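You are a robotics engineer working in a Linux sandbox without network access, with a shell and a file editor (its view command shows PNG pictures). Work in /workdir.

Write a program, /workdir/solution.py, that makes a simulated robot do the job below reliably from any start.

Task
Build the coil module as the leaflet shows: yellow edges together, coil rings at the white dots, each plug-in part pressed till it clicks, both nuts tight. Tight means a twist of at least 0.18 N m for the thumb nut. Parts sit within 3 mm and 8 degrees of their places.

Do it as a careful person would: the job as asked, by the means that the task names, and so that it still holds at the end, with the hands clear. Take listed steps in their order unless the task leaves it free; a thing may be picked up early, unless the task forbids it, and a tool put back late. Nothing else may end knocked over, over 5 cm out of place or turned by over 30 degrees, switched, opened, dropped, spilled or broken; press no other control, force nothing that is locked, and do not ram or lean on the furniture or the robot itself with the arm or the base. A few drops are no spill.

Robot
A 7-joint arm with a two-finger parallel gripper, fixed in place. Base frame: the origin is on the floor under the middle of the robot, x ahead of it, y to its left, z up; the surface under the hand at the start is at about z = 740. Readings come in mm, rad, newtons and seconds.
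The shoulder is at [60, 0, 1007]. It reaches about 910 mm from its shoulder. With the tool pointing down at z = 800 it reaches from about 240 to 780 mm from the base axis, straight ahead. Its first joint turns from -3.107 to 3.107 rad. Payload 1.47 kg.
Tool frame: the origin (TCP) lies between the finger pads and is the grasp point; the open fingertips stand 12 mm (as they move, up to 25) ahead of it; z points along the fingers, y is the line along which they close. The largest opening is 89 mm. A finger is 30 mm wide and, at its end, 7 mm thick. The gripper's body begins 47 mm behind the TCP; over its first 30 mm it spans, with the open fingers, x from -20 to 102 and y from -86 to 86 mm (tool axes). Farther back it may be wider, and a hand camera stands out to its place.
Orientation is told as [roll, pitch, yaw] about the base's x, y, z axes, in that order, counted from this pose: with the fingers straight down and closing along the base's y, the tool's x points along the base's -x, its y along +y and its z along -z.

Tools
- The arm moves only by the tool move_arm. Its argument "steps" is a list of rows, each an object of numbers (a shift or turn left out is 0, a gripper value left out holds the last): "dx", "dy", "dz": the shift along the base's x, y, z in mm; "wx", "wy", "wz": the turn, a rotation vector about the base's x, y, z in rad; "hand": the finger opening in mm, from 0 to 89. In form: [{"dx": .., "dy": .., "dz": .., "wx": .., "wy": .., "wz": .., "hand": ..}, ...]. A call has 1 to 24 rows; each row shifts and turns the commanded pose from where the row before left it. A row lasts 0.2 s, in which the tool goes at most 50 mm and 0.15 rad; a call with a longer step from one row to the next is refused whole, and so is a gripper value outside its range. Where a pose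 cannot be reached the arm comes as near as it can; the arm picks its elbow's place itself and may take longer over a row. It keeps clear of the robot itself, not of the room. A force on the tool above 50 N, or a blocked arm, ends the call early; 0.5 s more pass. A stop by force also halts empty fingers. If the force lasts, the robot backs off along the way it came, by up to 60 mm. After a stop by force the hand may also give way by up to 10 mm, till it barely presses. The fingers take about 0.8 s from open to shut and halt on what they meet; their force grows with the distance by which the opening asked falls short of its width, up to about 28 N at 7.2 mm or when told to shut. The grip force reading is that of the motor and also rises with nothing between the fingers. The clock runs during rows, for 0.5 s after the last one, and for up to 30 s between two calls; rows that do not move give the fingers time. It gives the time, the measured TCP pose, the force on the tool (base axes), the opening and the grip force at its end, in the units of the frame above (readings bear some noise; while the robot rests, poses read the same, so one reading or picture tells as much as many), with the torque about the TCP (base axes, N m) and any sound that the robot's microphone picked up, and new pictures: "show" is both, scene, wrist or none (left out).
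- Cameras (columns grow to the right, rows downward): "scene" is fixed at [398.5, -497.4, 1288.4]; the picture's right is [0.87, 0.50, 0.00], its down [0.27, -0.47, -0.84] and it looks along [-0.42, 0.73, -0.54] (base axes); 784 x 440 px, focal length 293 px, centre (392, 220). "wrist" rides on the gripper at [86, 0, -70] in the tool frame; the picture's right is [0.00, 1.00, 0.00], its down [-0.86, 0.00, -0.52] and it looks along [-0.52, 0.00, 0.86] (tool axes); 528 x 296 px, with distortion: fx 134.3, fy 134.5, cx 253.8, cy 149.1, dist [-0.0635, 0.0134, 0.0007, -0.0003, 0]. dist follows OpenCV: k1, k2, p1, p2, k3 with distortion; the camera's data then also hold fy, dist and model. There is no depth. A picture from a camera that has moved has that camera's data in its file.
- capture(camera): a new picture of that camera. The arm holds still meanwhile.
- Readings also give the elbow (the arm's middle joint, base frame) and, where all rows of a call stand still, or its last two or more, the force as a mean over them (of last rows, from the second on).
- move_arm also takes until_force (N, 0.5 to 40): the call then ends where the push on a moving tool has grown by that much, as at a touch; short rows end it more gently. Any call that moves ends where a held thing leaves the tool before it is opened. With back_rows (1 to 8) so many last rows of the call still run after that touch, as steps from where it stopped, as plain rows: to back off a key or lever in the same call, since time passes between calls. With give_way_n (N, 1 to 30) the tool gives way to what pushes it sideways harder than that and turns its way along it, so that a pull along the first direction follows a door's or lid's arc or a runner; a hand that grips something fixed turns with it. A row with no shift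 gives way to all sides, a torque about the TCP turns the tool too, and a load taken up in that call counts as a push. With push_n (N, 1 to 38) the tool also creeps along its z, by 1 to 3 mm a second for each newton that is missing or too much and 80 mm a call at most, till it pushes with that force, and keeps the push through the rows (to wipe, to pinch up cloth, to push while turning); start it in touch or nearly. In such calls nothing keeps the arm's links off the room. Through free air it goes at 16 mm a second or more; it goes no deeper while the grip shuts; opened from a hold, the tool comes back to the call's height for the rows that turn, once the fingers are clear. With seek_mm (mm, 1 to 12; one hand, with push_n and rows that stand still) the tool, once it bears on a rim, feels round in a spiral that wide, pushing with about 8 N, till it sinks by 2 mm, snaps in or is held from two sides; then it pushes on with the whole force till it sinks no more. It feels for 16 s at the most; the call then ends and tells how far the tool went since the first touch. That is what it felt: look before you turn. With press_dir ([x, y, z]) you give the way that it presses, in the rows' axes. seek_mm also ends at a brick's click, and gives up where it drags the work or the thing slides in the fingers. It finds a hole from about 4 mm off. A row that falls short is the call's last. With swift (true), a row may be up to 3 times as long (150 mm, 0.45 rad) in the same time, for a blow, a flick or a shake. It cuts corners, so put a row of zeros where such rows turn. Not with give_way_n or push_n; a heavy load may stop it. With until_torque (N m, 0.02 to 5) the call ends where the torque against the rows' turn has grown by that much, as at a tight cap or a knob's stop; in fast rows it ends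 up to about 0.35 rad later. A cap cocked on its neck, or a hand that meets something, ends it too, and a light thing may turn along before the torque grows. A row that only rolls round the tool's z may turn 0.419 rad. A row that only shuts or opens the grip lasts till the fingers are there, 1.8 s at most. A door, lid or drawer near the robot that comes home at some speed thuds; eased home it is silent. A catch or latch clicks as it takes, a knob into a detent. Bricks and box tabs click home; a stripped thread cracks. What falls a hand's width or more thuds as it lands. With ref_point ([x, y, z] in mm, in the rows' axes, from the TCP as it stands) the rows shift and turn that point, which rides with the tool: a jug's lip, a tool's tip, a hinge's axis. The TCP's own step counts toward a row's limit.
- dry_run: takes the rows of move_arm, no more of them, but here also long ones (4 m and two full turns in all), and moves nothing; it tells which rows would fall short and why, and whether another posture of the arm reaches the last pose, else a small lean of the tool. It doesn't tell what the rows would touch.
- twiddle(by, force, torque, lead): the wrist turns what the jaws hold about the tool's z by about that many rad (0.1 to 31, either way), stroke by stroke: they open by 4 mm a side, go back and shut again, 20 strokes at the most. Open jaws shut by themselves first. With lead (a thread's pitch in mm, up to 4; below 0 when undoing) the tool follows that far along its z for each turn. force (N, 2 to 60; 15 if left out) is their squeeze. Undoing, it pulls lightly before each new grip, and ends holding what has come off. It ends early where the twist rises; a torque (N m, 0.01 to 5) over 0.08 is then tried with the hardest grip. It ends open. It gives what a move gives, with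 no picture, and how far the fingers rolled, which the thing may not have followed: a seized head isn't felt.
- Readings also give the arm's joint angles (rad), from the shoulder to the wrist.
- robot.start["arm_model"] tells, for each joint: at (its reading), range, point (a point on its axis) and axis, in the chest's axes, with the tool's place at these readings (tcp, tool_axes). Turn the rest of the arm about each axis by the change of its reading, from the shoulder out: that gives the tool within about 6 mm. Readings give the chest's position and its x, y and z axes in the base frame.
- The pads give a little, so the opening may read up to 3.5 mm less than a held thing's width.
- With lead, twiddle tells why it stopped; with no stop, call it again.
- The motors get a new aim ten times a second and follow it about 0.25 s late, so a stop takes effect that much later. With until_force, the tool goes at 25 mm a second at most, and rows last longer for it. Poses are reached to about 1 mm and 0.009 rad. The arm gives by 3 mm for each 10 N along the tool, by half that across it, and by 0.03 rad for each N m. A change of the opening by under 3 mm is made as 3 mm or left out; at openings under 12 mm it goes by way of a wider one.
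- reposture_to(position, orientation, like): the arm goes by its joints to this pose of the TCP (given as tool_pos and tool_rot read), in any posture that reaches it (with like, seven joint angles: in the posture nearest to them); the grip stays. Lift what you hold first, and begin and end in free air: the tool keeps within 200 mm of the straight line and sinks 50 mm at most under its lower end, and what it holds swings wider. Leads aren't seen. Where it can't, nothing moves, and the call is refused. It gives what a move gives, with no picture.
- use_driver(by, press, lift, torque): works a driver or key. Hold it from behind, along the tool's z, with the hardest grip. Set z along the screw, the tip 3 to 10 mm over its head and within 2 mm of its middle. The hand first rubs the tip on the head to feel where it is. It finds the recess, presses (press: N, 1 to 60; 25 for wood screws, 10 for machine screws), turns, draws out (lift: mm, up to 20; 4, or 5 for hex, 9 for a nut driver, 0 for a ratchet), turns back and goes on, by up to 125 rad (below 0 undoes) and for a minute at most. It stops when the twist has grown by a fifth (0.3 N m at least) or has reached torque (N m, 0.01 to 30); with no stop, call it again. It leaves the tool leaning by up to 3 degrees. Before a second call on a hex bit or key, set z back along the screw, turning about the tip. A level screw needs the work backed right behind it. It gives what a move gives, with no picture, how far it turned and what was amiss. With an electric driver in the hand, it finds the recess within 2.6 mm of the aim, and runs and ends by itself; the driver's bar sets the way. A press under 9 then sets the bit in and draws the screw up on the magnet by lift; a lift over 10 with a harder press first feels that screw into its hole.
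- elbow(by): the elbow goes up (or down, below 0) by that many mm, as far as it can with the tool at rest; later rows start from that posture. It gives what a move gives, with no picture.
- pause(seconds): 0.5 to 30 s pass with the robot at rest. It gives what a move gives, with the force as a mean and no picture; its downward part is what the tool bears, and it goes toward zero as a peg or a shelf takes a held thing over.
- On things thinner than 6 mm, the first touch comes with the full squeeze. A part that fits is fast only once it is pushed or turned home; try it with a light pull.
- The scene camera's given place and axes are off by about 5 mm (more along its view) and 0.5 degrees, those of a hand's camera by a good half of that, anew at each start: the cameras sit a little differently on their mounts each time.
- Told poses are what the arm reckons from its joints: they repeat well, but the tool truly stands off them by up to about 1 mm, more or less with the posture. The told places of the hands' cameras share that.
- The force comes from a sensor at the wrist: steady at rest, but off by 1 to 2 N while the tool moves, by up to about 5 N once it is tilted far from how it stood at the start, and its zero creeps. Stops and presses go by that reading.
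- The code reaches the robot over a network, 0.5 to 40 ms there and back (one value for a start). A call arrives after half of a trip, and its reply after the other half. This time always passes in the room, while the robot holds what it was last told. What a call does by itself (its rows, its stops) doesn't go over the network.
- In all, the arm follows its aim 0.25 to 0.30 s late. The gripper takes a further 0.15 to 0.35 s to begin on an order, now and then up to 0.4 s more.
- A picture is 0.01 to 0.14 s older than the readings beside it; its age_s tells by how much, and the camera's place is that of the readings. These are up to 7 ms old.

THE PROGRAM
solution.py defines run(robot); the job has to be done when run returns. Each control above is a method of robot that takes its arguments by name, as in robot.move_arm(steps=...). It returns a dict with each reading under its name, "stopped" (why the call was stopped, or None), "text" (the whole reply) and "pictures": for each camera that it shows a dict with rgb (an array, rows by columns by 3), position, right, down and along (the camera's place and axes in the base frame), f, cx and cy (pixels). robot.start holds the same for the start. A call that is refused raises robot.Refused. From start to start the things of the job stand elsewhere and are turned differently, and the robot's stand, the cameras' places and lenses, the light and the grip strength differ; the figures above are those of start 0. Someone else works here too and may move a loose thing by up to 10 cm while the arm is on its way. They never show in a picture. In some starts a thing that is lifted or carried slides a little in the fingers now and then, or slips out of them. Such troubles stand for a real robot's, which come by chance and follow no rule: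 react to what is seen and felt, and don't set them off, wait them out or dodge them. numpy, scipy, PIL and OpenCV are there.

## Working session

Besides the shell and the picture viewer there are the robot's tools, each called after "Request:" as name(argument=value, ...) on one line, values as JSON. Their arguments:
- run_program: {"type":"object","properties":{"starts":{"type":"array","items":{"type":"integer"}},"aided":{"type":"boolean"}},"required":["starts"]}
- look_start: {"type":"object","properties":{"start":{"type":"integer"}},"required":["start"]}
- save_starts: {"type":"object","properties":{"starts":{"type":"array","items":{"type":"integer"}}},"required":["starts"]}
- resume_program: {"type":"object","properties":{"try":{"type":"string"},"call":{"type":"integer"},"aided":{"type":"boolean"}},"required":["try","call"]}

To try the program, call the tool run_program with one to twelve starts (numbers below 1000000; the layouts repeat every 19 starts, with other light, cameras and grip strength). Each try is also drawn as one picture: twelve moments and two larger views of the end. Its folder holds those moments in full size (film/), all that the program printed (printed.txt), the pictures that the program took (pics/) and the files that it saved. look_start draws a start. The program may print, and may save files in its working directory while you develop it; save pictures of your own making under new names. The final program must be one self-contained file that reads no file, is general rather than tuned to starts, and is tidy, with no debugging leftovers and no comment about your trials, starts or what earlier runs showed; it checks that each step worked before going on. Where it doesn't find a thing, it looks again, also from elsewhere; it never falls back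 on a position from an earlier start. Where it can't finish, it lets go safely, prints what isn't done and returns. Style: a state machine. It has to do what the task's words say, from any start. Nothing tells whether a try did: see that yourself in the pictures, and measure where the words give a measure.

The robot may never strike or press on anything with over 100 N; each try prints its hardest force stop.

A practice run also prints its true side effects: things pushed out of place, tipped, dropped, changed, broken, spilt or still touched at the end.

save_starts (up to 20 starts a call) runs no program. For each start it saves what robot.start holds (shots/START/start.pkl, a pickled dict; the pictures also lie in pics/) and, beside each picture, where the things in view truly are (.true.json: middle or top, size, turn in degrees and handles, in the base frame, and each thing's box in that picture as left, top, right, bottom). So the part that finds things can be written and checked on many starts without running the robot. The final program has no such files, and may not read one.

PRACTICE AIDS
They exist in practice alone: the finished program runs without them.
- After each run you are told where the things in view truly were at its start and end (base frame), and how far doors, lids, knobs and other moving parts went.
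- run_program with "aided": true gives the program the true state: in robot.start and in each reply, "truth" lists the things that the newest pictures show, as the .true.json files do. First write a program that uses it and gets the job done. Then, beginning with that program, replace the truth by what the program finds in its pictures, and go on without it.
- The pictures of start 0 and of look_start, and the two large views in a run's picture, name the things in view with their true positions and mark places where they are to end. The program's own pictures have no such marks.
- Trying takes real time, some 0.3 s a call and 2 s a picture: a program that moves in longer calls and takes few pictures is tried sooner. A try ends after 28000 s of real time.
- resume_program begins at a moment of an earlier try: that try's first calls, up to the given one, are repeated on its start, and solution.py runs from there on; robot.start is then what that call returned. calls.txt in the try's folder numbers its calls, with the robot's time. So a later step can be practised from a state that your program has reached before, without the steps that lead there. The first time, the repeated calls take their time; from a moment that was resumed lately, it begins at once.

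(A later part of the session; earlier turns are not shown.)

```bash
cd /workdir; cat src/l_job.py
```

```text
# ---------------------------------------------------------------- the job, as a state machine

MOST_SETBACKS, MOST_TOURS, MOST_SNAGS = 40, 3, 4
THREAD_PITCH, NUT_TORQUE = 1.0, 0.27


def leaflet_steps():
    """The leaflet's steps in their order: a kind, and the frames on the chassis that its parts go to."""
    seat = BOARD_LEVEL + BOARD_THICKNESS
    steps = [("board", [pose(BOARD_LEVEL * Z)])]
    steps += [(kind, [pose((*at, seat)) for at in places]) for kind, places in SOCKETS.items()]
    steps += [("sleeve", [pose((x, 0, seat)) for x in (-STUD_X, STUD_X)]), ("cover", [pose((seat + 76) * Z)])]
    return steps + [("nut", [pose((x, 0, seat + 82)) for x in (-STUD_X, STUD_X)])]


def in_hand(move, hold, tool, view, others):
    """How the hand truly holds the thing, from a picture: it may have slid or swung between the pads."""
    kind, shape = move.thing.kind, move.thing.shape
    pinched = tool @ pose(Z * (fingertip(move.pinch.width) - 10))
    relative = inverse(pinched) @ tool @ inverse(hold)
    down = -retreat(tool) @ tool[:3, :3]
    basis = np.array([[*down, 0, 0, 0], [*np.cross(Y, down), 0, 0, 0], [0, 0, 0, *Y]])
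    spread = np.array([6.0, 0.8, 0.04])

    def frame_for(slip):
        return pinched @ nudged(np.eye(4), slip @ basis) @ relative

    slips = lattice(np.arange(-2, 16.0), [0], np.arange(-0.4, 0.41, 0.04) * min(1, 60 / shape.radius))
    scores = view.agreement(shape, np.array([frame_for(slip) for slip in slips]), 0.8)[0]
    slip = slips[np.argmax(scores - np.abs(slips) @ (0.006, 0, 0.3))]
    outer = (basis.reshape(-1, 3) @ tool[:3, :3].T).reshape(-1, 6)
    for reach in (2, 1.5, 1.2, 1.2):
        thing = Thing(kind, frame_for(slip))
        edges = Edges(thing, view, reach, in_the_way(thing, view, others))
        rows, prior = edges.rows(pinched[:3, 3]) @ outer.T, np.diag(1.5 / spread ** 2)
        slip = slip + np.linalg.solve(rows.T @ (rows * edges.weights[:, None]) + prior,
                                      rows.T @ (edges.weights * edges.misses) - prior @ slip)
    return inverse(frame_for(slip)) @ tool


def seating(kind, frame, views):
    """How far above its seat a part is seen to stand, and how well it is seen there."""
    rises = np.arange(-3, 30, 0.5)
    scores = rate(SHAPES[kind], np.array([shifted(frame, Z * rise) for rise in rises]), views, 0.8)
    best = np.argmax(scores - 0.04 * (rises > 3))
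    return rises[best], scores[best]


class Job:
    """Each state is a method that returns the next state."""

    def __init__(self, robot):
        self.arm = Arm(robot)
        views = [View(picture, Camera()) for picture in robot.start["pictures"].values()]
        self.world = World(self.arm.kinematics.shoulder, views)
        self.begin()

    def begin(self):
        self.steps = leaflet_steps()
        self.part = None                # the thing being worked on
        self.move = None                # what is planned for it
        self.hold = None                # the tool's pose in the thing's frame while it is held
        self.attempts = 0               # at fitting it with this hold
        self.module_doubted = False
        self.tours = 0                  # of the bench since the last part was fitted
        self.setbacks = 0

    def run(self, state):
        while state:
            try:
                state = state()
            except Trouble as trouble:
                print(f"{state.__name__}: {trouble}")
                self.setbacks += 1
                state = self.recover if self.setbacks < MOST_SETBACKS and state != self.give_up else self.give_up

    def due(self):
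        """The kind whose turn it is, and its free places on the chassis."""
        for kind, places in self.steps:
            free = [place for place in places if not any(np.allclose(place, frame) for _, frame in self.world.fitted)]
            if free:
                return kind, free
        return None, []

    def look_at(self, point, sides, height):
        """Pictures of a point from several sides."""
        relief, views = self.world.relief(), []
        for side in sides:
            tool = self.arm.viewpoint(point, side, height, relief)
            if tool is not None:
                self.arm.travel(tool, relief)
                views.append(self.arm.look())
        return views

    def look_round(self, point, height):
        """Pictures of a point from three sides, beginning with the one that the hand is nearest to."""
        outward = heading(point - self.arm.kinematics.shoulder)
        sides = (1.6, 0, -1.6) if wrap(heading(self.arm.tool[:3, 0]) - outward) > 0 else (-1.6, 0, 1.6)
        views = self.look_at(point, sides, height)
        if len(views) < 2:
            raise Trouble("a place cannot be looked at")
        return views

    # ---- finding

    def survey(self):
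        """Goes over the whole bench, each time by other stations."""
        if self.tours >= MOST_TOURS:
            return self.give_up
        bench, views, offset = self.world.bench, [], (0, 60, -50)[self.tours % 3]
        self.tours += 1
        for stations, depth, side in ((np.linspace(-480, 480, 7), 110, -1.3), (np.linspace(450, -450, 6), 330, 0.0),
                                      (np.linspace(-450, 450, 7), 70, 1.3)):
            for station in stations:
                views += self.look_at(apply(bench, (station + offset, depth + offset, 0)), [side], 215)
        self.world.take_stock(views)
        return self.find_module

    def find_module(self):
        """Looks at the chassis from near, and follows it if it has been moved."""
        world = self.world
        views = self.look_round(world.chassis.frame[:3, 3], 220)
        if world.locate_module(views, "board" if world.fitted else "chassis", wide=True) < MODULE_SCORE:
            return self.survey
        self.module_doubted = False
        return self.choose

    def choose(self):
        """Picks the part that is to be fitted next."""
        kind, _ = self.due()
        if kind is None:
            return self.finish
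        if self.module_doubted:
            return self.find_module
        candidates = [thing for thing in self.world.candidates(kind) if self.world.snags_at(thing) < MOST_SNAGS]
        if not candidates:
            return self.survey
        self.part = candidates[0]
        return self.inspect

    def inspect(self):
        """Looks at the part and its neighbours closely, and follows it if it has been moved."""
        world, old = self.world, self.part
        if old.kind in COUNTS:
            views = self.look_round(old.centre, 150)
            world.find_loose(views, pose((*old.centre[:2], TABLE_Z), world.bench[:3, :3]), 135, 135, doubted=old)
        else:
            views = self.look_round(old.centre, 220)
            if not world.confirm(old, views):
                world.forget(old)
                world.find_big(old.kind, views, old.centre)
        distances = {np.linalg.norm(thing.centre - old.centre): thing for thing in world.candidates(old.kind)}
        if min(distances, default=np.inf) > 30:
            print(f"the {old.kind} is not where it was")
            return self.choose
        self.part = distances[min(distances)]
        return self.plan

    def plan(self):
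        world, part = self.world, self.part
        self.move = world.plan(self.arm.kinematics, part, [world.chassis.frame @ place for place in self.due()[1]])
        if self.move is None:
            world.snags.append(part.centre)
            print(f"there is no way to take the {part.kind} as it lies")
            return self.choose
        return self.pick

    # ---- taking

    def pick(self):
        """Hovers over the part, checks that it is still there, and grips it."""
        arm, world, move, thing = self.arm, self.world, self.move, self.move.thing
        grasp = thing.frame @ move.hold
        tips = apply(grasp, Z * fingertip(move.opening))[2]
        back = retreat(grasp) * (apply(thing.frame, thing.shape.extremes)[:, 2].max() - tips + 18)
        arm.travel(shifted(grasp, back), world.relief(), hand=move.opening)
        view = arm.look()
        seen = improve(thing.kind, thing.frame, [view], FLAT, 1.0, 200)
        if seen.score < 0.6 * LEAST_SCORE[thing.kind] or np.linalg.norm(seen.centre - thing.centre) > 5:
            raise Trouble(f"the {thing.kind} is not as it was seen")
        fit([thing], [view], [FLAT], world.things(self.part), (2, 1.5, 1.2))
        grasp = thing.frame @ move.hold
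        arm.settle(shifted(grasp, back * 0.8), 0.8)
        if arm.touch(grasp, 6, 4.0) and gap_between(grasp, arm.tool)[0] > 2.5:
            raise Trouble(f"the fingers met something over the {thing.kind}")
        miss = apply(inverse(grasp), arm.tool[:3, 3])
        arm.grip(0)
        if not -3.5 < arm.gap - move.pinch.width < 2.0 or arm.gap < 0.5:
            raise Trouble(f"the {thing.kind} is not between the pads as it should be")
        world.forget(self.part)
        self.take_hold(move.hold @ pose(miss * (1, 0, 1)))
        self.attempts = 0
        if not arm.shift(retreat(grasp) * 14, step=5.0):
            raise Trouble(f"the {thing.kind} did not come up")
        return self.carry

    def take_hold(self, hold):
        shape = self.move.thing.shape
        self.hold = hold
        self.arm.load = apply(inverse(hold), np.r_[shape.extremes, shape.skin[0][::6]])

    def let_go(self):
        """Opens the fingers and draws them clear of the thing; returns where it is left."""
        arm, move = self.arm, self.move
        thing = Thing(move.thing.kind, arm.tool @ inverse(self.hold), 1.0)
        arm.grip(move.release)
        self.hold, arm.load = None, arm.load[:0]
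        tips = apply(arm.tool, Z * fingertip(move.release))[2]
        arm.shift(retreat(arm.tool) * (apply(thing.frame, thing.shape.extremes)[:, 2].max() - tips + 20), step=12.0)
        return thing

    def carry(self):
        """Brings the thing over its target and lines it up by sight, first from high up, then from near."""
        arm, move, kind = self.arm, self.move, self.move.thing.kind
        relief, entry = self.world.relief(), Z * (self.entry_height() + 6)
        arm.travel(arm.over(shifted(move.target @ self.hold, entry + 15 * Z), relief, 15), relief)
        view = arm.look()
        self.take_hold(in_hand(move, self.hold, arm.tool, view, self.world.things()))
        self.aim(view)
        goal = shifted(move.target @ self.hold, entry)
        if not arm.follow([shifted(goal, Z * max(0, arm.tool[2, 3] - goal[2, 3] - 10)), shifted(goal, 12 * Z), goal], step=25.0):
            raise Trouble(f"the {kind} met something on its way down")
        if move.final and kind != "board":
            self.aim(arm.look())
        arm.settle(shifted(move.target @ self.hold, entry), 0.4 if move.final else 1.0)
        if not move.final:
            return self.set_down
        return self.plug if kind in SOCKETS else self.screw if kind == "nut" else self.thread

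    def aim(self, view):
        """Corrects the target by where the picture shows the module."""
        world, move, kind = self.world, self.move, self.move.thing.kind
        if move.final and kind != "board":
            held = self.arm.tool @ inverse(self.hold)
            view.cover([apply(held, piece) for piece in move.thing.shape.pieces[kind == "cover":]])
            place = inverse(world.chassis.frame) @ move.target
            if world.locate_module([view], "board" if kind in SOCKETS else "chassis") < MODULE_SCORE:
                self.module_doubted = True
                raise Trouble("the module is not where it was")
            move.target = world.chassis.frame @ place

    def entry_height(self):
        """How far over its target the thing first meets what takes it."""
        if not self.move.final or self.move.thing.kind in SOCKETS:
            return SOCKET_HEIGHT
        return self.world.chassis.frame[2, 3] + STUD_TOP - self.move.target[2, 3]

    def height_left(self):
        """How far the held thing is over its target."""
        return (self.arm.tool @ inverse(self.hold))[2, 3] - self.move.target[2, 3]

    # ---- putting

    def set_down(self):
        """Leaves the thing where it can be taken anew."""
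        arm, move = self.arm, self.move
        arm.touch(shifted(move.target @ self.hold, -10 * Z), 3)
        self.let_go()
        self.part = Thing(move.thing.kind, move.target, 1.0)
        self.world.remember(self.part)
        if self.module_doubted:
            return self.choose
        return self.plan if move.thing.kind in SOCKETS and move.target[2, 2] > 0.999 else self.inspect

    def plug(self):
        """Feels the part into its socket and presses till it clicks."""
        arm = self.arm
        arm.heard = ""
        arm.touch(self.move.target @ self.hold, 4)
        for force, seek in ((24, 4), (32, None)):
            if "snap" not in arm.heard and (seek or self.height_left() < SOCKET_HEIGHT - 2):
                arm.press(force, seek)
        if "snap" not in arm.heard:
            return self.try_again
        self.let_go()
        return self.count_in

    def thread(self):
        """Lowers the board, a sleeve or the cover over the studs."""
        arm, sought = self.arm, False
        for _ in range(6):
            before = self.height_left()
            arm.touch(shifted(self.move.target @ self.hold, -6 * Z), 5, 4.0)
            if self.height_left() < 4:
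                self.let_go()
                return self.verify
            if self.height_left() > self.entry_height() - 7:
                if sought:
                    break
                sought = True
                arm.press(8, seek=4)
            elif self.height_left() > before - 5:
                arm.press(10)
        return self.try_again

    def screw(self):
        """Starts the nut on its stud and turns it till it is tight."""
        arm = self.arm
        arm.touch(self.move.target @ self.hold, 3)
        arm.press(6, seek=3 if self.height_left() > self.entry_height() - 2 else None)
        if self.height_left() > self.entry_height() - 1:
            return self.try_again
        tight = False
        for _ in range(6):
            if not tight and self.height_left() > -3:
                arm.call("twiddle", by=25, lead=THREAD_PITCH, torque=NUT_TORQUE)
                tight = "torque asked" in (arm.reading["stopped"] or "")
        nut = self.let_go()
        if not tight:
            self.part = nut
            self.world.remember(nut)
            raise Trouble("the nut did not get tight")
        return self.verify

    def try_again(self):
        """Lifts the thing off and lines it up once more."""
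        self.attempts += 1
        self.arm.shift(Z * (self.entry_height() + 10 - self.height_left()), step=8.0)
        if self.attempts >= (1 if self.move.thing.kind == "board" else 3):
            self.module_doubted = True
            raise Trouble(f"the {self.move.thing.kind} does not go in")
        return self.carry

    def verify(self):
        """Checks by sight that the part sits in its place."""
        kind, target = self.move.thing.kind, self.move.target
        rise, score = seating(kind, target, [self.arm.look()])
        if score < 0.8 * LEAST_SCORE[kind] or rise > 3:
            rise, score = seating(kind, target, self.look_round(apply(target, SHAPES[kind].middle), 220))
        if score < 0.6 * LEAST_SCORE[kind] or rise > 3:
            self.part = Thing(kind, shifted(target, Z * rise), 1.0)
            self.world.remember(self.part)
            self.module_doubted = True
            raise Trouble(f"the {kind} is not seen in its place")
        return self.count_in

    def count_in(self):
        world = self.world
        place = min(self.due()[1], key=lambda place: gap_between(world.chassis.frame @ place, self.move.target)[0])
        world.fitted.append((self.move.thing.kind, place))
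        self.tours = 0
        return self.choose

    # ---- ending

    def recover(self):
        """Puts back what the hand holds, or gets the empty hand clear; then looks at the part again."""
        arm, move = self.arm, self.move
        if self.hold is not None and arm.gap > max(0.5, move.pinch.width - 4):
            move.target, move.release, move.final = move.thing.frame, move.opening, False
            return self.carry
        if self.hold is not None:
            self.part = Thing(move.thing.kind, arm.tool @ inverse(self.hold))
            self.part.frame = grounded(self.part.shape, self.part.frame[None], 10)[0]
            self.world.remember(self.part)
        self.hold, arm.load = None, arm.load[:0]
        if move is None:
            return self.survey
        self.world.snags.append(self.part.centre)
        arm.grip(max(arm.gap, move.opening))
        arm.shift(retreat(arm.tool) * 30, step=10.0)
        return self.inspect

    def give_up(self):
        kind, places = self.due()
        print(f"Not done: {len(places)} x {kind}, and the steps after it.")
        if self.hold is not None:
            self.arm.touch(shifted(self.arm.tool, Z * (TABLE_Z - self.arm.tool[2, 3])), 3)
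            self.let_go()

    def finish(self):
        self.arm.shift(Z * 40)
        print("The coil module is built.")


def run(robot):
    job = Job(robot)
    job.run(job.survey)
```

```bash
cd /workdir; cat src/i_arm.py src/j_grasps.py
```

```text
# ---------------------------------------------------------------- the arm

ROW_KEYS = ("dx", "dy", "dz", "wx", "wy", "wz")
CAMERA_AT = np.array([86.0, 0.0, -70.0])
CAMERA_AXES = np.array([[0, -0.86, -0.52], [1, 0, 0], [0, -0.52, 0.86]])


class Arm:
    """The robot's controls in terms of poses."""

    def __init__(self, robot):
        self.robot, self.reading = robot, robot.start
        self.kinematics, self.camera = Kinematics(robot.start), Camera()
        self.heard = ""
        self.load = np.zeros((0, 3))    # points on what the hand holds, in the tool frame

    @property
    def tool(self):
        axes = Rotation.from_euler("xyz", self.reading["tool_rot"]).as_matrix() * (-1, 1, -1)
        return pose(self.reading["tool_pos"], axes)

    @property
    def joints(self):
        return np.array(self.reading["joint angles"])

    @property
    def gap(self):
        return self.reading["finger_gap"]

    def call(self, control, **arguments):
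        """Runs one control; returns whether it ran to its end."""
        try:
            self.reading = getattr(self.robot, control)(**arguments)
        except self.robot.Refused as refusal:
            raise Trouble(f"{control} was refused: {refusal}") from refusal
        self.heard += str(self.reading.get("heard") or "")
        return not self.reading["stopped"]

    def follow(self, path, hand=None, rest=0, step=48.0, **options):
        """Moves straight from pose to pose; returns whether nothing stopped it."""
        rows = []
        for start, end in zip([self.tool, *path], path):
            change = difference(end, start)
            count = max(1, math.ceil(max(np.linalg.norm(change[:3]) / step, np.linalg.norm(change[3:]) / 0.145)))
            rows += [dict(zip(ROW_KEYS, (change / count).tolist())) for _ in range(count)]
        rows += [{} for _ in range(rest)]
        if hand is not None and abs(hand - self.gap) > 1:
            rows[0]["hand"] = float(hand)
        return all(self.call("move_arm", steps=rows[k:k + 24], **options) for k in range(0, len(rows), 24))

    def shift(self, offset, **options):
        return self.follow([shifted(self.tool, offset)], **options)

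    def grip(self, opening):
        self.call("move_arm", steps=[{"hand": float(opening)}])

    def touch(self, goal, force, step=2.0):
        """Moves gently toward the goal; returns whether it met something on the way."""
        return not self.follow([goal], step=step, until_force=force)

    def press(self, force, seek=None):
        """Presses straight down, if asked first feeling round for a hole."""
        feel = {"seek_mm": seek} if seek else {}
        self.call("move_arm", steps=[{}] * 3, push_n=force, press_dir=[0, 0, -1], **feel)

    def settle(self, goal, tolerance=0.4):
        """Creeps up to a pose until it is met closely."""
        for attempt in range(3):
            miss = difference(goal, self.tool)
            if np.linalg.norm(miss[:2]) < tolerance and abs(miss[2]) < 2 and np.linalg.norm(miss[3:]) < 0.006:
                return
            if not self.follow([nudged(self.tool, miss * (0.6 if attempt else 1))], step=15.0):
                raise Trouble("the hand met something")

    def headroom(self, joints, relief, gap, margin):
        """How far the arm must rise from that posture to be well clear of everything."""
        links = self.kinematics.links(joints)
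        points = np.concatenate([group[::5] for group in hand_points(10 * math.ceil(gap / 10), 0)] + [self.load])
        return max(relief.shortfall(links[-1], points, 25, margin), relief.arm_shortfall(links))

    def travel(self, goal, relief, hand=None, margin=25.0):
        """Goes to the goal by way of the joints, rising over whatever is in between."""
        kinematics, start = self.kinematics, self.joints
        end = kinematics.solve(goal)
        if end is None:
            raise Trouble("a pose is out of reach")
        count = math.ceil(max(np.abs(end - start).max() / 0.08, gap_between(goal, self.tool)[0] / 25, 1))
        postures = np.linspace(start, end, count + 1)
        path = [kinematics.forward(joints) for joints in postures]
        widest = max(self.gap, hand or 0)
        levels = np.array([tool[2, 3] + max(0, self.headroom(joints, relief, widest, margin))
                           for tool, joints in zip(path, postures)])
        levels = np.minimum(np.maximum.accumulate(levels), np.maximum.accumulate(levels[::-1])[::-1])
        levels = ndimage.maximum_filter1d(levels, 3)
        path = [self.within_reach(shifted(tool, Z * (level - tool[2, 3]))) for tool, level in zip(path, levels)]
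        if hand is not None and path[0][2, 3] > self.tool[2, 3] + 3:
            self.follow(path[:1])
        self.go(thinned(path), hand=hand)
        self.mend_posture(path[-1], relief)
        if gap_between(goal, self.tool)[0] > 3:
            self.go([goal])

    def go(self, path, hand=None):
        if not self.follow(path, hand=hand, rest=1):
            raise Trouble(f"the way was blocked: {self.reading['stopped']}")

    def mend_posture(self, tool, relief):
        """Brings the elbow back up if it has strayed, high enough for the hand's swing."""
        joints = self.kinematics.solve(tool, spare=0)
        if joints is None or np.abs(self.joints - joints).max() < 0.45 and gap_between(tool, self.tool)[0] < 4:
            return
        rise = max(self.headroom(between, relief, self.gap, 45) for between in np.linspace(self.joints, joints, 9))
        high = self.within_reach(shifted(tool, Z * max(0, rise)))
        joints = self.kinematics.solve(high, near=joints, spare=0)
        if joints is None:
            return
        if rise > 3:
            self.go([high])
        angles = Rotation.from_matrix(high[:3, :3] * (-1, 1, -1)).as_euler("xyz")
        if not self.call("reposture_to", position=high[:3, 3].tolist(), orientation=angles.tolist(), like=joints.tolist()):
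            raise Trouble("the arm met something as it changed its posture")
        if rise > 3:
            self.go([tool])

    def over(self, tool, relief, margin):
        """The pose, raised till the hand and its load are clear of everything, as far as the arm reaches."""
        joints = self.kinematics.solve(tool)
        rise = 0 if joints is None else max(0, self.headroom(joints, relief, self.gap, margin))
        poses_over = [shifted(tool, Z * height) for height in np.linspace(rise, 0, 8)]
        return next((above for above in poses_over if self.kinematics.solve(above) is not None), tool)

    def within_reach(self, tool):
        """The pose, drawn toward the shoulder as far as needed."""
        inward = unit((self.kinematics.shoulder - tool[:3, 3]) * (1, 1, 0))
        wrist = apply(tool, Z * -np.linalg.norm(self.kinematics.hand[2])) - self.kinematics.shoulder
        return shifted(tool, inward * max(0, np.linalg.norm(wrist) - 712))

    def look(self):
        view = View(self.robot.capture(camera="wrist")["pictures"]["wrist"], self.camera)
        view.cover([apply(self.tool, corners) for corners in box_corners(*hand_boxes(self.gap))[:12]
                    if corners[:, 2].min() > -90])
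        view.clear[view.source[..., 1] > 245] = 0
        return view

    def viewpoint(self, point, side, height, relief):
        """A tool pose from which the camera sees the point from about that side (0: from beyond it)."""
        outward = heading(point - self.kinematics.shoulder)
        options = lattice((0, 0.4, -0.4, 0.8, -0.8), np.radians((0, 12, 24, 36)), (0, 50, 100, 150, 220, -60, -120))
        for swing, lean, drawn in options[np.argsort(np.abs(options) @ (1.2, 1.5, 0.008))]:
            axes = turn(direction(outward + math.pi / 2) * -lean) @ hand_down(outward + side + swing)
            eye = point + direction(outward + side + swing) * 0.25 * height - direction(outward) * drawn
            tool = pose(eye * (1, 1, 0) + Z * (TABLE_Z + height) - axes @ CAMERA_AT, axes)
            joints = self.kinematics.solve(tool, spare=12)
            if joints is None:
                continue
            rise = self.headroom(joints, relief, self.gap, 25)
            tool = shifted(tool, Z * max(0, rise))
            across, down, along = (apply(inverse(tool), point) - CAMERA_AT) @ CAMERA_AXES
            joints = self.kinematics.solve(tool, spare=8)
            if (rise < 60 and abs(across) < along and -0.75 * along < down < 0.1 * along
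                    and joints is not None and self.kinematics.awkwardness(joints) < 1):
                return tool
        return None


def thinned(path):
    """The path with as few poses as single rows can join."""
    kept = path[:1]
    for tool, following in zip(path[1:], path[2:]):
        distance, angle = gap_between(following, kept[-1])
        if distance > 47 or angle > 0.14:
            kept.append(tool)
    return kept + path[-1:]
# ---------------------------------------------------------------- ways to hold things

# closing axis, middle and size of the piece that is pinched, and a cost for preferring one pinch to another
PINCHES = {
    "board": [(X, (0, 0, 21), (20, 38, 26), 0), (Y, (0, 0, 21), (20, 38, 26), 0.5)],
    "cover": [(Y, (0, 0, 15), (60, 16, 22), 0), (X, (0, 0, 15), (60, 16, 22), 0.8)],
    "coil": [(X, (RING_X, 0, 52.5), (6.7, 16, 26), 0.8), (Y, (-9.5, 0, 26), (20, 2, 29), 0),
             (X, (0, 0, 5.7), (45.8, 7.8, 11.4), 2), (Y, (0, 0, 5.7), (45.8, 7.8, 11.4), 2)],
    "capacitor": [(X, (0, 0, 24), (18, 4, 30), 0)],
    "relay": [(Y, (0, 0, 21), (29, 13, 26), 0), (X, (0, 0, 21), (29, 13, 26), 0.3),
              (Z, (0, 0, 17), (22.4, 7.2, 34), 1.5)],
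    "terminal": [(Y, (0, 0, 17.5), (31, 14, 17), 0), (X, (0, 0, 17.5), (31, 14, 17), 0.3),
                 (Z, (0, 0, 13), (26.4, 8.2, 26), 1.5)],
    "fuse": [(Y, (0, 0, 18.5), (29, 9, 21), 0), (X, (0, 0, 18.5), (29, 6.9, 21), 0.3),
             (Z, (0, 0, 14.5), (24, 4, 29), 2)],
    "sleeve": [(X, (0, 0, 61), (14.6, 4, 30), 0), (X, (0, 0, 38), (14.6, 4, 30), 1)],
    "nut": [(X, (0, 0, 9.3), (26, 5, 11.3), 0), (Z, (0, 0, 7.5), (13, 13, 15), 1.5)],
    "chassis": [(Y, (0, -75.3, 14), (30, 23.4, 6), 0), (Y, (0, 0, 14), (30, 4.8, 8), 0.5)],
}
# the turns about its z axis (degrees) that leave a thing as good as it was
LIKENESSES = {**dict.fromkeys(("chassis", "board", "coil", "terminal"), [0]),
              **dict.fromkeys(("cover", "relay", "fuse"), [0, 180]), **dict.fromkeys(ROUND, range(0, 360, 20))}
# room beside each fingertip: toward the thing, toward its neighbours; and what the lack of it costs
SNUGNESS = ((6.0, 3.0, 0.0), (4.0, 1.5, 0.5), (2.5, 0.0, 1.6))


def likenesses(kind, frame):
    return [frame @ flat_pose(0, 0, 0, math.radians(angle)) for angle in LIKENESSES[kind]]


def retreat(tool):
    """The way up that keeps a thing between the fingers."""
    return unit(Z - tool[:3, 1] * tool[2, 1])


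def lean_of(axes):
    return math.acos(np.clip(-axes[2, 2], -1, 1))


class Pinch:
    """One attitude of the hand to a thing, with the tool poses (in the thing's frame) that hold it well."""

    def __init__(self, kind, closing, middle, size, cost, axes):
        self.kind, self.axes, self.width = kind, axes, float(closing @ size)
        self.middle, self.size, self.cost = np.array(middle, float), np.array(size), cost

    def opening(self, room):
        return max(12, round(self.width + 2 * room))

    def holds(self):
        """Tool poses, their costs, and for each snugness which of them the thing's own shape allows."""
        across = np.abs(self.axes[:, 1]) < 0.5
        face = (lattice(*[np.linspace(-0.45, 0.45, 9 if used else 1) for used in across]) * across * self.size) @ self.axes
        offsets = lattice(np.arange(-16, 17, 2.0), [0], np.arange(-10, 18, 1.5))
        under = (np.abs(face[:, 0] - offsets[:, :1]) < 14.5) & (np.abs(face[:, 2] - offsets[:, 2:] + 17) < 16.5)
        centred = np.abs(under @ face[:, 0]) / (under.sum(1) + 1e-9)
        costs = self.cost + 2.5 * (1 - under.mean(1)) + 0.03 * centred + 0.01 * np.abs(offsets[:, 0])
        good = under.mean(1) > 0.2
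        offsets = offsets[good] - Z * fingertip(self.width)
        shape = SHAPES[self.kind]
        points = (np.r_[shape.skin[0], shape.corners] - self.middle) @ self.axes
        points = points[(np.abs(points[:, 1]) > self.width / 2 + 0.3) | (points[:, 2] < -30)]
        fits = []
        for room, _, _ in SNUGNESS:
            fits.append(np.ones(len(offsets), bool))
            for low, high in zip(*hand_boxes(self.opening(room), self.width)):
                near = points[((points > low + offsets.min(0) - 1) & (points < high + offsets.max(0) + 1)).all(1)]
                inside = np.abs(near - offsets[:, None] - (low + high) / 2) < (high - low) / 2 + (1.5, 0, 0.8)
                fits[-1] &= ~inside.all(2).any(1)
        return poses(self.middle + offsets @ self.axes.T, self.axes), costs[good], fits

    def costs_at(self, frame, relief, wanted):
        """For each wanted hold, the cost of the fingers' room with the thing at the frame, and their opening."""
        tools, _, fits = self.holds
        tools = frame @ tools
        costs, openings = np.full(len(tools), np.inf), np.zeros(len(tools))
        back = retreat(tools[0])
        for (room, margin, cost), fit in zip(SNUGNESS, fits):
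            free = np.nonzero(wanted & fit & np.isinf(costs))[0]
            for rise in (0, 12, 25)[:1 if back[2] > 0.995 else 3]:
                for points, spare, headroom in hand_margins(self.opening(room), self.width, margin):
                    free = free[relief.shortfall(tools[free] + pose(back * rise) - np.eye(4), points, spare, headroom) < 0]
            costs[free], openings[free] = cost, self.opening(room)
        return costs, openings


@functools.cache
def pinches(kind):
    result = []
    for closing, *rest in PINCHES[kind]:
        first = np.roll(closing, 1)
        for angle, side in itertools.product(np.radians(np.arange(0, 360, 7.5)), (1, -1)):
            fingers = turn(closing * angle) @ first
            result.append(Pinch(kind, closing, *rest, np.c_[np.cross(side * closing, fingers), side * closing, fingers]))
    return result


class Move:
    """Taking a thing in a certain way and leaving it at a target."""

    def __init__(self, thing, pinch, hold, opening, target, release, cost, final):
        self.thing, self.pinch, self.hold, self.opening = thing, pinch, hold, opening
        self.target, self.release, self.cost, self.final = target, release, cost, final


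class Planner:
    """Finds the next move that brings a thing nearer to being fitted."""

    def __init__(self, kinematics, relief, thing):
        self.kinematics, self.relief, self.thing = kinematics, relief, thing
        self._picks = {}

    def posture_cost(self, tool):
        """Infinite where the arm can't be at the pose and a good way over it."""
        joints = self.kinematics.solve(tool)
        if joints is None or self.relief.arm_shortfall(self.kinematics.links(joints)) > 0:
            return np.inf
        above = self.kinematics.solve(shifted(tool, 70 * Z), near=joints)
        if above is None or np.abs(above - joints).max() > 0.9:
            return np.inf
        return max(map(self.kinematics.awkwardness, (joints, above)))

    def frames(self):
        """The thing's frame; for a round thing, its likenesses that offer different pinches."""
        kind, frame = self.thing.kind, self.thing.frame
        if kind not in ROUND:
            return [frame]
        if abs(frame[2, 2]) > 0.8:
            return likenesses(kind, frame)[:9]
        level = unit(np.cross(frame[:3, 2], Z))
        frame = pose(frame[:3, 3], np.c_[level, np.cross(frame[:3, 2], level), frame[:3, 2]])
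        return [frame @ flat_pose(0, 0, 0, spin) for spin in (0, 0.25, -0.25)]

    def approaches(self):
        """The frames and pinches with the hand more or less on top, the upright ones first."""
        pairs = [(frame, pinch) for frame in self.frames() for pinch in pinches(self.thing.kind)
                 if lean_of(frame[:3, :3] @ pinch.axes) < 1.0 and abs(frame[2, :3] @ pinch.axes[:, 1]) < 0.72]
        return sorted(pairs, key=lambda pair: lean_of(pair[0][:3, :3] @ pair[1].axes) + pair[1].cost)

    def pick(self, frame, pinch):
        """The cost of each hold of the pinch where the thing is now, and the opening to come with."""
        key = frame.tobytes(), pinch
        if key not in self._picks:
            tools, costs, _ = pinch.holds
            posture = self.posture_cost(frame @ tools[costs.argmin()])
            room, openings = pinch.costs_at(frame, self.relief, np.full(len(tools), np.isfinite(posture)))
            self._picks[key] = costs + room + posture + abs(frame[2, :3] @ pinch.axes[:, 1]), openings
        return self._picks[key]

    def best_move(self, targets, most_lean, lean_cost, final):
        """The cheapest move to one of the targets, each a frame and a cost."""
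        best, bound = None, np.inf
        for frame, pinch in self.approaches():
            options = [(extra + lean_cost * lean, target) for target, extra in targets
                       if (lean := lean_of(target[:3, :3] @ pinch.axes)) < most_lean]
            if not options or min(cost for cost, _ in options) + pinch.cost >= bound:
                continue
            costs, openings = self.pick(frame, pinch)
            tools = pinch.holds[0]
            for extra, target in sorted(options, key=lambda option: option[0]):
                if costs.min() + extra >= bound:
                    break
                extra += self.posture_cost(target @ tools[costs.argmin()])
                wanted = np.isfinite(costs) & (costs + extra < bound)
                if not wanted.any():
                    continue
                room, releases = pinch.costs_at(target, self.relief, wanted)
                total = costs + extra + (0.4 if final else 2) * room
                k = total.argmin()
                if total[k] < bound and np.isfinite(self.posture_cost(frame @ tools[k]) + self.posture_cost(target @ tools[k])):
                    bound = total[k] - 0.05
                    best = Move(Thing(self.thing.kind, frame), pinch, tools[k], openings[k], target, releases[k], total[k], final)
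        return best
```

```bash
cd /workdir; cat src/k_world.py src/f_models.py
```

```text
# ---------------------------------------------------------------- what is where

COUNTS = {"sleeve": 2, "capacitor": 2, "relay": 2, "terminal": 1, "fuse": 1, "nut": 2, "coil": 8}
# scores from which a find is believed
LEAST_SCORE = {"coil": 0.28, "sleeve": 0.33, "capacitor": 0.35, "relay": 0.35, "terminal": 0.38, "fuse": 0.38, "nut": 0.38,
               "chassis": 0.4, "board": 0.42, "cover": 0.3, "rack": 0.33, "tray": 0.38, "holder": 0.38,
               "board rest": 0.4, "cover rest": 0.3, "leaflet foot": 0.2}
HEADINGS = {"board": np.arange(0, 360, 6), "cover": np.arange(0, 180, 5), "leaflet foot": np.arange(-30, 31, 3)}
MODULE_SCORE = 0.2
CLUTTER_HEIGHT = 28.0


def mark_of(thing):
    return apply(thing.frame, MARKS[thing.kind][1])


def freedom_of(kind):
    return FREE if kind in PINCHES and kind != "chassis" else FLAT


class World:
    """All that is known about the bench."""

    def __init__(self, shoulder, views):
        self.shoulder = shoulder
        self.bench, self.half_width = find_bench(views)
        self.big, self.loose = {"leaflet": Thing("back row", self.bench @ pose((0, 365, 0)))}, []
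        self.fitted = []                # kinds with their frames on the chassis
        size = np.array(Relief.SIZE) // 4
        self.cells = (lattice(*map(np.arange, size), [0]) * 4 * Relief.CELL + Relief.CORNER).reshape(*size, 3)
        self.bare = np.zeros(size, bool)
        self.explained = np.zeros(size, bool)
        self.snags = []                 # places where taking a thing did not work

    @property
    def chassis(self):
        return self.big["chassis"]

    def module(self):
        return [Thing(kind, self.chassis.frame @ frame) for kind, frame in self.fitted]

    def things(self, without=None):
        return [thing for thing in [*self.big.values(), *self.loose] if thing is not without] + self.module()

    def missing(self, kind):
        return COUNTS[kind] - sum(thing.kind == kind for thing in self.things())

    def snags_at(self, thing):
        return sum(np.linalg.norm(place - thing.centre) < 12 for place in self.snags)

    def candidates(self, kind):
        """The things of a kind that are yet to be fitted: the sure, standing and topmost ones first."""
        things = sorted((thing for thing in [*self.big.values(), *self.loose] if thing.kind == kind), key=lambda thing: -thing.score)
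        spare = things[COUNTS.get(kind, 1) - sum(fitted == kind for fitted, _ in self.fitted):]
        return sorted(things, key=lambda thing: (self.snags_at(thing) + 2 * (thing in spare),
                                                 thing.score < LEAST_SCORE[kind] + 0.09, -round(thing.centre[2] / 4)))

    def forget(self, thing):
        self.loose = [other for other in self.loose if other is not thing]
        if self.big.get(thing.kind) is thing:
            del self.big[thing.kind]
            self.explained &= self.covered([thing]) <= self.covered(self.things())

    def remember(self, thing):
        if thing.kind in COUNTS:
            self.loose.append(thing)
        else:
            self.big[thing.kind] = thing

    def on_bench(self, local, inset):
        return (np.abs(local[..., 0]) < self.half_width - inset) & (local[..., 1] > inset)

    def possible(self, points):
        """Which points a part might be at: within reach, and not in the air before the bench."""
        local = apply(inverse(self.bench), points)
        return (local[:, 1] > 1.3 * (local[:, 2] - 30)) & (np.linalg.norm((points - self.shoulder)[:, :2], axis=1) < 900)

    def relief(self, without=None):
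        """The heights of the known things, of what else covers the table, of the back wall and the robot."""
        unknown = ndimage.binary_opening(self.on_bench(self.cells, 15) & ~self.bare & ~self.explained, np.ones((2, 2)))
        column = np.linalg.norm((apply(self.bench, self.cells) - self.shoulder)[..., :2], axis=2) < 90
        heights = np.max([unknown * CLUTTER_HEIGHT, column * 330, (self.cells[..., 1] > BENCH_DEPTH) * 900], 0)
        return Relief(self.bench, self.things(without), np.kron(heights, np.ones((4, 4))).astype(np.float32))

    def note_bare_table(self, views):
        points = apply(self.bench, self.cells)
        for view in views:
            near = np.linalg.norm(points - view.eye, axis=2) < 480
            self.bare |= near & (sample(view.paints[0] * view.clear, view.project(points)) > 0.6)
        self.explained |= self.covered(self.things())

    def covered(self, things):
        """The cells of the table that lie under the things or right beside them."""
        return Relief(self.bench, things).heights(apply(self.bench, self.cells), 14) > 0

    def find_big(self, kind, views, around=None, reach=130):
        """Looks for a big thing, all over the bench or round a place; returns whether it was found."""
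        if kind == "leaflet foot":
            region = self.bench @ pose((0, 450, 0)), 250, 110
        elif around is None:
            region = self.bench @ pose((0, 300, 0)), self.half_width, 300
        else:
            region = pose((*around[:2], TABLE_Z), self.bench[:3, :3]), reach, reach
        known = [other for other in self.big.values() if other.kind in MARKS and other.kind != kind]
        thing = find_plate(kind, views, *region, HEADINGS.get(kind, np.arange(-54, 55, 6)), known * (around is None))
        if thing is None or thing.score < LEAST_SCORE[kind]:
            return False
        self.remember(Thing("leaflet", thing.frame, thing.score) if kind == "leaflet foot" else thing)
        return True

    def take_stock(self, views):
        """Finds everything anew in views of the whole bench."""
        placed = [kind for kind, _ in self.fitted]
        for kind in ("chassis", "rack", "tray", "holder", "board", "cover", "leaflet foot"):
            if kind not in placed and not self.confirm(self.big.get(kind), views):
                self.find_big(kind, views)
        if "chassis" not in self.big:
            raise Trouble("the chassis is not to be seen")
        plates = [self.big[kind] for kind in ("chassis", "rack", "tray", "holder", "board") if kind in self.big]
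        if not placed:
            fit(plates, views, [freedom_of(plate.kind) for plate in plates], plates,
                (3, 3, 2.5, 2, 1.5, 1.2, 1.2, 1.2), calibrate=True)
        for kind in ("board", "cover"):
            if kind in self.big and kind + " rest" not in self.big:
                self.find_big(kind + " rest", views, self.big[kind].centre)
        self.find_loose(views, self.bench @ pose((0, 290, 0)), self.half_width, 330)

    def confirm(self, thing, views):
        """Refits a known big thing; returns whether it is still there."""
        if thing is None:
            return False
        found = improve(thing.kind, thing.frame, views, freedom_of(thing.kind), 3.0)
        if found.score < 0.8 * LEAST_SCORE[thing.kind]:
            return False
        fit([found], views, [freedom_of(thing.kind)], self.things(thing))
        thing.frame, thing.score = found.frame, found.score
        return True

    def locate_module(self, views, by, wide=False):
        """Sets the chassis by close views of itself or of its board; returns how well they bear that out."""
        place = dict(self.fitted).get(by, np.eye(4))
        found = Thing(by, self.chassis.frame @ place)
        found.score = rate(found.shape, found.frame[None], views, 0.8)[0]
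        rival = improve(by, found.frame, views, FLAT, 3.0, 30)
        if wide and rival.score < LEAST_SCORE[by]:
            rival = find_plate(by, views, self.chassis.frame, 130, 130, np.arange(-90, 91, 6), []) or rival
        if rival.score > found.score + 0.06:
            found = rival
        if found.score > MODULE_SCORE:
            fit([found], views, [FREE], [thing for thing in self.things() if thing.kind != by], (2, 1.5, 1.2, 1.2))
            frame = found.frame @ inverse(place)
            self.chassis.frame = flat_pose(*frame[:3, 3], heading(frame[:3, 0]))
        return found.score

    def find_loose(self, views, frame, half_width, half_depth, doubted=None):
        """Finds the small parts in a region anew."""
        def inside(thing):
            mark = mark_of(thing)
            return ((np.abs(apply(inverse(frame), mark)[:2]) < (half_width - 8, half_depth - 8)).all()
                    and np.count_nonzero(nearness(views, mark[None])) > 1)

        old = [thing for thing in self.loose if inside(thing)]
        self.loose = [thing for thing in self.loose if thing not in old]
        ground, known = self.relief(), self.things()
        found = [improve(thing.kind, thing.frame, views, FREE, 2.5, self.highest(ground, thing.centre)) for thing in old]
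        sure = [new for new, thing in zip(found, old) if new.score > LEAST_SCORE[new.kind] + 0.12 and thing is not doubted]
        for kind, (plate, homes) in HOMES.items():
            kept = [Thing(kind, self.big[plate].frame @ home) for home in homes if plate in self.big]
            kept = [improve(kind, thing.frame, views, FLAT, 1.0) for thing in filter(inside, kept)]
            kept = [Thing(kind, thing.frame, thing.score + 0.08) for thing in kept if thing.score > LEAST_SCORE[kind]]
            found += kept
            sure += [thing for thing in kept if not any(thing.clashes(other) for other in sure)]
        space = Space(views, frame, half_width, half_depth, self.possible)
        for kind in COUNTS:
            wanted = self.missing(kind) - sum(thing.kind == kind for thing in sure)
            for patch in space.patches(MARKS[kind][0], 2 * wanted + 4, known + sure) if wanted > 0 else ():
                found += spot(kind, patch, views, self.highest(ground, patch))
        for thing in sorted(found, key=lambda thing: -thing.score):
            if thing.kind == "sleeve" and thing.frame[2, 2] < 0:
                thing.frame = thing.frame @ pose(76 * Z, turn(math.pi * X))
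            if (thing.score > LEAST_SCORE[thing.kind] and self.missing(thing.kind) > -1 and inside(thing)
                    and not any(thing.clashes(other) or other.distance(mark_of(thing)[None]) < 1
                                for other in self.things())):
                self.loose.append(thing)
        for thing in filter(found.__contains__, self.loose):
            fit([thing], views, [FREE], self.things(), (2, 1.5, 1.2, 1.2))
        self.note_bare_table(views)

    @staticmethod
    def highest(ground, point):
        """How high over the table a part's foot may be near that point."""
        return float(np.clip(ground.heights(point, 25), 12, 45)) + 2

    def free_spots(self, relief, room, near, count=14):
        """Well separated bare places within easy reach, each with a cost."""
        points = apply(self.bench, self.cells)
        bare = ndimage.binary_erosion(self.bare, disc(room / 6 - 1)) & self.on_bench(self.cells, 55)
        points = points[bare & (relief.heights(points, room) == 0)]
        reach = np.linalg.norm((points - self.shoulder)[:, :2], axis=1)
        costs = (np.maximum(0, np.abs(reach - 510) - 90) / 80 + np.linalg.norm(points - near, axis=1) / 500
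                 + 0.4 * (relief.heights(points, room + 20) > 0))
        spots = []
        while len(spots) < count and np.isfinite(costs).any():
            spots.append((points[costs.argmin()], costs.min()))
            costs[np.linalg.norm(points - spots[-1][0], axis=1) < 40] = np.inf
        return spots

    def table_places(self, thing, relief, attitude):
        """Frames, with costs, at which a small part rests on the table in that attitude."""
        low = (thing.shape.extremes @ attitude[2]).min()
        room = 14 + np.linalg.norm(((thing.shape.extremes - thing.shape.middle) @ attitude.T)[:, :2], axis=1).max()
        return [(pose(point - rotation @ thing.shape.middle * (1, 1, 0) - low * Z, rotation), cost)
                for point, cost in self.free_spots(relief, round(room), thing.centre)
                for rotation in turns(np.outer(np.radians(np.arange(0, 360, 20)), Z)) @ attitude]

    def parking_places(self, thing, relief):
        """Frames, with costs, at which a plate lies level and within easy reach on the table or on other plates."""
        half = thing.shape.extremes.max(0)
        under = lattice(np.linspace(-half[0], half[0], 40), np.linspace(-half[1], half[1], 24), [0])
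        quarters = [((under[:, :2] * signs) > 15).all(1) for signs in lattice((-1, 1), (-1, 1))]
        plates = Relief(self.bench, [other for other in self.big.values() if other.kind not in PINCHES or other is self.chassis])
        spots = apply(self.bench, lattice(np.arange(-500, 501, 20), np.arange(80, 400, 20), [0]))
        spots = spots[np.abs(np.linalg.norm((spots - self.shoulder)[:, :2], axis=1) - 520) < 150]
        places = []
        for rotation in turns(np.outer(np.radians(np.arange(0, 360, 15)), Z)):
            points = spots[:, None] + under @ rotation.T
            bearing = plates.heights(points, 3)
            level = bearing.max(1)
            steady = np.all([(bearing[:, quarter] > level[:, None] - 1.2).any(1) for quarter in quarters], 0)
            good = np.nonzero(steady & (level < 21) & (relief.heights(points, 9).max(1) < level + 1.5))[0]
            costs = np.linalg.norm(spots[good] - self.chassis.centre, axis=1) / 300
            places += [(pose(spots[good[k]] + level[good[k]] * Z, rotation), costs[k]) for k in np.argsort(costs)[:8:2]]
        return places

    def upright_places(self, thing, relief):
        """Frames, with costs, at which a small part can stand: the fuse only in its slot on the tray."""
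        if thing.kind != "fuse":
            return self.table_places(thing, relief, np.eye(3))
        slots = likenesses("fuse", self.big["tray"].frame @ pose(FUSE_SLOT)) if "tray" in self.big else []
        return [(slot, 0) for slot in slots if np.linalg.norm(slot[:3, 3] - thing.frame[:3, 3]) > 8]

    def plan(self, kinematics, thing, goals):
        """The move that fits the thing, or else one that leaves it better placed for that; or None."""
        planner = Planner(kinematics, self.relief(thing), thing)
        goals = [(frame, 0) for goal in goals for frame in likenesses(thing.kind, goal)]
        move = planner.best_move(goals, *FITTING_LEAN.get(thing.kind, (0.3, 6)), True)
        for places in self.stopovers(planner) if move is None else ():
            if move := planner.best_move(places, 1.45, 1.0, False):
                break
        return move

    def stopovers(self, planner):
        """Lists of places where a thing may be put down for a new grip, the most useful first."""
        thing, relief = planner.thing, planner.relief
        if thing.kind in ("board", "cover"):
            yield self.parking_places(thing, relief)
            return
        upright = self.upright_places(thing, relief)
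        yield upright
        lying = self.table_places(thing, relief, turn(math.pi / 2 * X))
        for frame, _ in upright[::4][:4] if len(upright) > 2 else upright[:1]:
            back = Planner(planner.kinematics, relief, Thing(thing.kind, frame)).best_move(lying, 0.95, 1.0, False)
            if back is not None:
                yield [(back.target @ flat_pose(0, 0, 0, spin), 0) for spin in (0, math.pi)]
        yield lying + self.table_places(thing, relief, turn(-math.pi / 2 * X))


# the most that the hand may lean while it fits a thing, and what each radian of that costs
FITTING_LEAN = {"board": (0.8, 2), "cover": (0.8, 2), "nut": (0.02, 50), "sleeve": (0.3, 8)}
# ---------------------------------------------------------------- the things of the job (mm)

FILM = 0.3                       # thickness of a printed mark or of the outline of an opening
STUD_X, STUD_TOP = 124.0, 113.0
BOARD_THICKNESS = 2.0
SOCKET_HEIGHT = 8.0
BOARD_LEVEL = 19.0               # the board's underside on the chassis
COIL_PLACES = [(x, y) for x in (-80, 80) for y in (-51, -17, 17, 51)]
SOCKETS = {"coil": COIL_PLACES, "capacitor": [(-33, 1.2), (33, 1.2)], "relay": [(-26, 52), (26, 52)],
           "terminal": [(26, -49)], "fuse": [(-26, -49)]}
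FUSE_SLOT = (70, 24, 10)         # on the tray
RACK_POCKETS = [(x, y) for x in (-93, -31, 31, 93) for y in (-24, 24)]
# where parts are kept: the plate, and the frames on it
HOMES = {"coil": ("rack", [flat_pose(x, y, 10, yaw) for x, y in RACK_POCKETS for yaw in (0, math.pi)]),
         "sleeve": ("holder", [flat_pose(x, 0, 10) for x in (-90, 90)])}
RING_X = 19.0
ROUND = ("capacitor", "sleeve", "nut")


def pocket(outer, inner, height, bottom, at, paint):
    """A rim with its opening; round if the sizes are numbers."""
    if np.ndim(outer) == 0:
        return [(drum(outer, height, bottom, at), paint), (drum(inner, FILM, bottom + height, at), None)]
    return [(box((*outer, height), bottom, at), paint), (box((*inner, FILM), bottom + height, at), None)]


def board_shape():
    top = BOARD_THICKNESS
    pieces = [(box((270, 150, top)), "green"), (box((270, 6.7, FILM), top, (0, -71.65)), "yellow"),
              (box((19.5, 38, 32), top), "black")]
    rims = {"coil": ((52.3, 13.8), (46.3, 8.2), "white"), "capacitor": (18.4, 12.8, "black"),
            "relay": ((29.2, 13.4), (23.4, 8.0), "black"), "terminal": ((32.5, 15.6), (27.3, 10.4), "green"),
            "fuse": ((33.0, 12.6), (27.4, 6.0), "red")}
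    for kind, (outer, inner, paint) in rims.items():
        for at in SOCKETS[kind]:
            pieces += pocket(outer, inner, SOCKET_HEIGHT, top, at, paint)
    pieces += [(drum(8.4, FILM, top, (x + 19.5, y - 12.1), 12), "white") for x, y in COIL_PLACES]
    pieces += [(drum(17, FILM, top, (x, 0)), "yellow") for x in (-STUD_X, STUD_X)]
    return Shape(*pieces)


def chassis_shape():
    pieces = [(box((288, 165, 10), 0, (0, 3.5)), "grey"), (box((289.6, 7.4, 16.2), 0, (0, -83.3)), "yellow")]
    pieces += [(box((225, 4.8, 8), 10, (0, y)), "grey") for y in (-66, 0, 66)]
    for x in (-STUD_X, STUD_X):
        pieces += [(drum(5.8, STUD_TOP - 10, 10, (x, 0), 8), None), (drum(15.6, 9, 10, (x, 0), 12), "grey")]
    return Shape(*pieces)


def tray_shape():
    pieces = [(box((197.5, 88, 10)), "grey")]
    for y in (-24, 24):
        pieces += pocket(19.5, 14, 7.2, 10, (-70, y), "grey") + pocket((30, 15.8), (24.5, 10.5), 7.2, 10, (0, y), "grey")
    pieces += pocket((31.5, 9.6), (26, 3.6), 7.2, 10, FUSE_SLOT[:2], "grey")
    return Shape(*pieces, *pocket((34, 16.8), (28.5, 11.4), 7.2, 10, (70, -24), "grey"))


def rack_shape():
    pockets = [pocket((54.3, 16.7), (48.7, 11.5), 7.2, 10, at, "grey") for at in RACK_POCKETS]
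    return Shape((box((257, 88, 10)), "grey"), *itertools.chain(*pockets))


def rest_shape(width, depth):
    return Shape((box((width, depth, 10)), "grey"),
                 *[(box((10, depth, 9), 10, (side * (width / 2 - 15), 0)), "grey") for side in (-1, 1)])


def leaflet_shape(width, height):
    return Shape((np.r_[box((width, 2, 0))[::2], box((width, 2, 0), height, (0, 0.5 * height))[::2]], "grey"))


SHAPES = {
    "board rest": rest_shape(176, 140), "cover rest": rest_shape(178, 120),
    "leaflet": leaflet_shape(460, 275), "leaflet foot": leaflet_shape(420, 110), "back row": leaflet_shape(800, 275),
    "chassis": chassis_shape(), "board": board_shape(), "tray": tray_shape(), "rack": rack_shape(),
    "holder": Shape((box((217, 47, 10)), "grey"), *[(drum(5, 10, 10, (x, 0), 8), None) for x in (-28, 28)]),
    "cover": Shape((box((274, 130, 3)), None), (box((60, 16, 23), 3), "dark")),
    "coil": Shape((box((45.8, 7.8, 11.4)), "dark"),
                  *[(drum(1.4, 29.4, 11.4, (x, 0), 6), None) for x in (-RING_X, 0, RING_X)],
                  (oval_ring(6.7, 18, 29, 38, RING_X), "black")),
    "capacitor": Shape((drum(17.8, 30, 9), "blue"), (drum(11.6, 9), "dark"), (drum(14.5, FILM, 39), "grey")),
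    "relay": Shape((box((29, 13, 26), 8), "orange"), (box((22.4, 7.2, 8)), "dark")),
    "terminal": Shape((box((31, 14, 17), 9), "green"), (box((26.4, 8.2, 9)), "green"),
                      *[(box((4, FILM, 5), 13.3, (x, -7.03)), "dark") for x in (-10.6, -3.5, 3.5, 10.6)]),
    "fuse": Shape((box((29, 6.9, 17.4), 8), "red"), (box((29, 9, 3.6), 25.4), "red"),
                  *[(box((8.1, 1, 8), 0, (x, 0)), None) for x in (-8, 8)]),
    "sleeve": Shape((drum(14.7, 76), "white"), (drum(7.3, FILM, 76), "dark")),
    "nut": Shape((drum(25.6, 11.3, 3.7), "yellow"), (drum(13, 3.7), "yellow"), (drum(6.1, FILM, 15), None)),
}


class Thing:
    """Something on the bench: its kind, its pose, and how well the pictures bear that out."""

    def __init__(self, kind, frame, score=0.0):
        self.kind, self.frame, self.score = kind, frame, score
        self.shape = SHAPES[kind]

    @property
    def centre(self):
        return apply(self.frame, self.shape.middle)

    def distance(self, points):
        return self.shape.distance(apply(inverse(self.frame), points))

    def hides(self, points, eye):
        back = inverse(self.frame)
        return self.shape.hides(apply(back, points), apply(back, eye))

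    def clashes(self, other):
        """Whether the two would have to share room, or this would be out of sight under a plate."""
        if np.linalg.norm(self.centre - other.centre) > self.shape.radius + other.shape.radius:
            return False
        points = apply(self.frame, self.shape.skin[0][::3])
        if self.kind == other.kind:
            return (other.distance(points) < 0.5).mean() > 0.12
        if other.shape.radius < 60:
            return (other.distance(points) < -2.5).mean() > 0.06
        back = inverse(other.frame)
        return other.shape.hides(apply(back, points + 2 * Z), apply(back, self.centre + 900 * Z), pieces=1).mean() > 0.15
```

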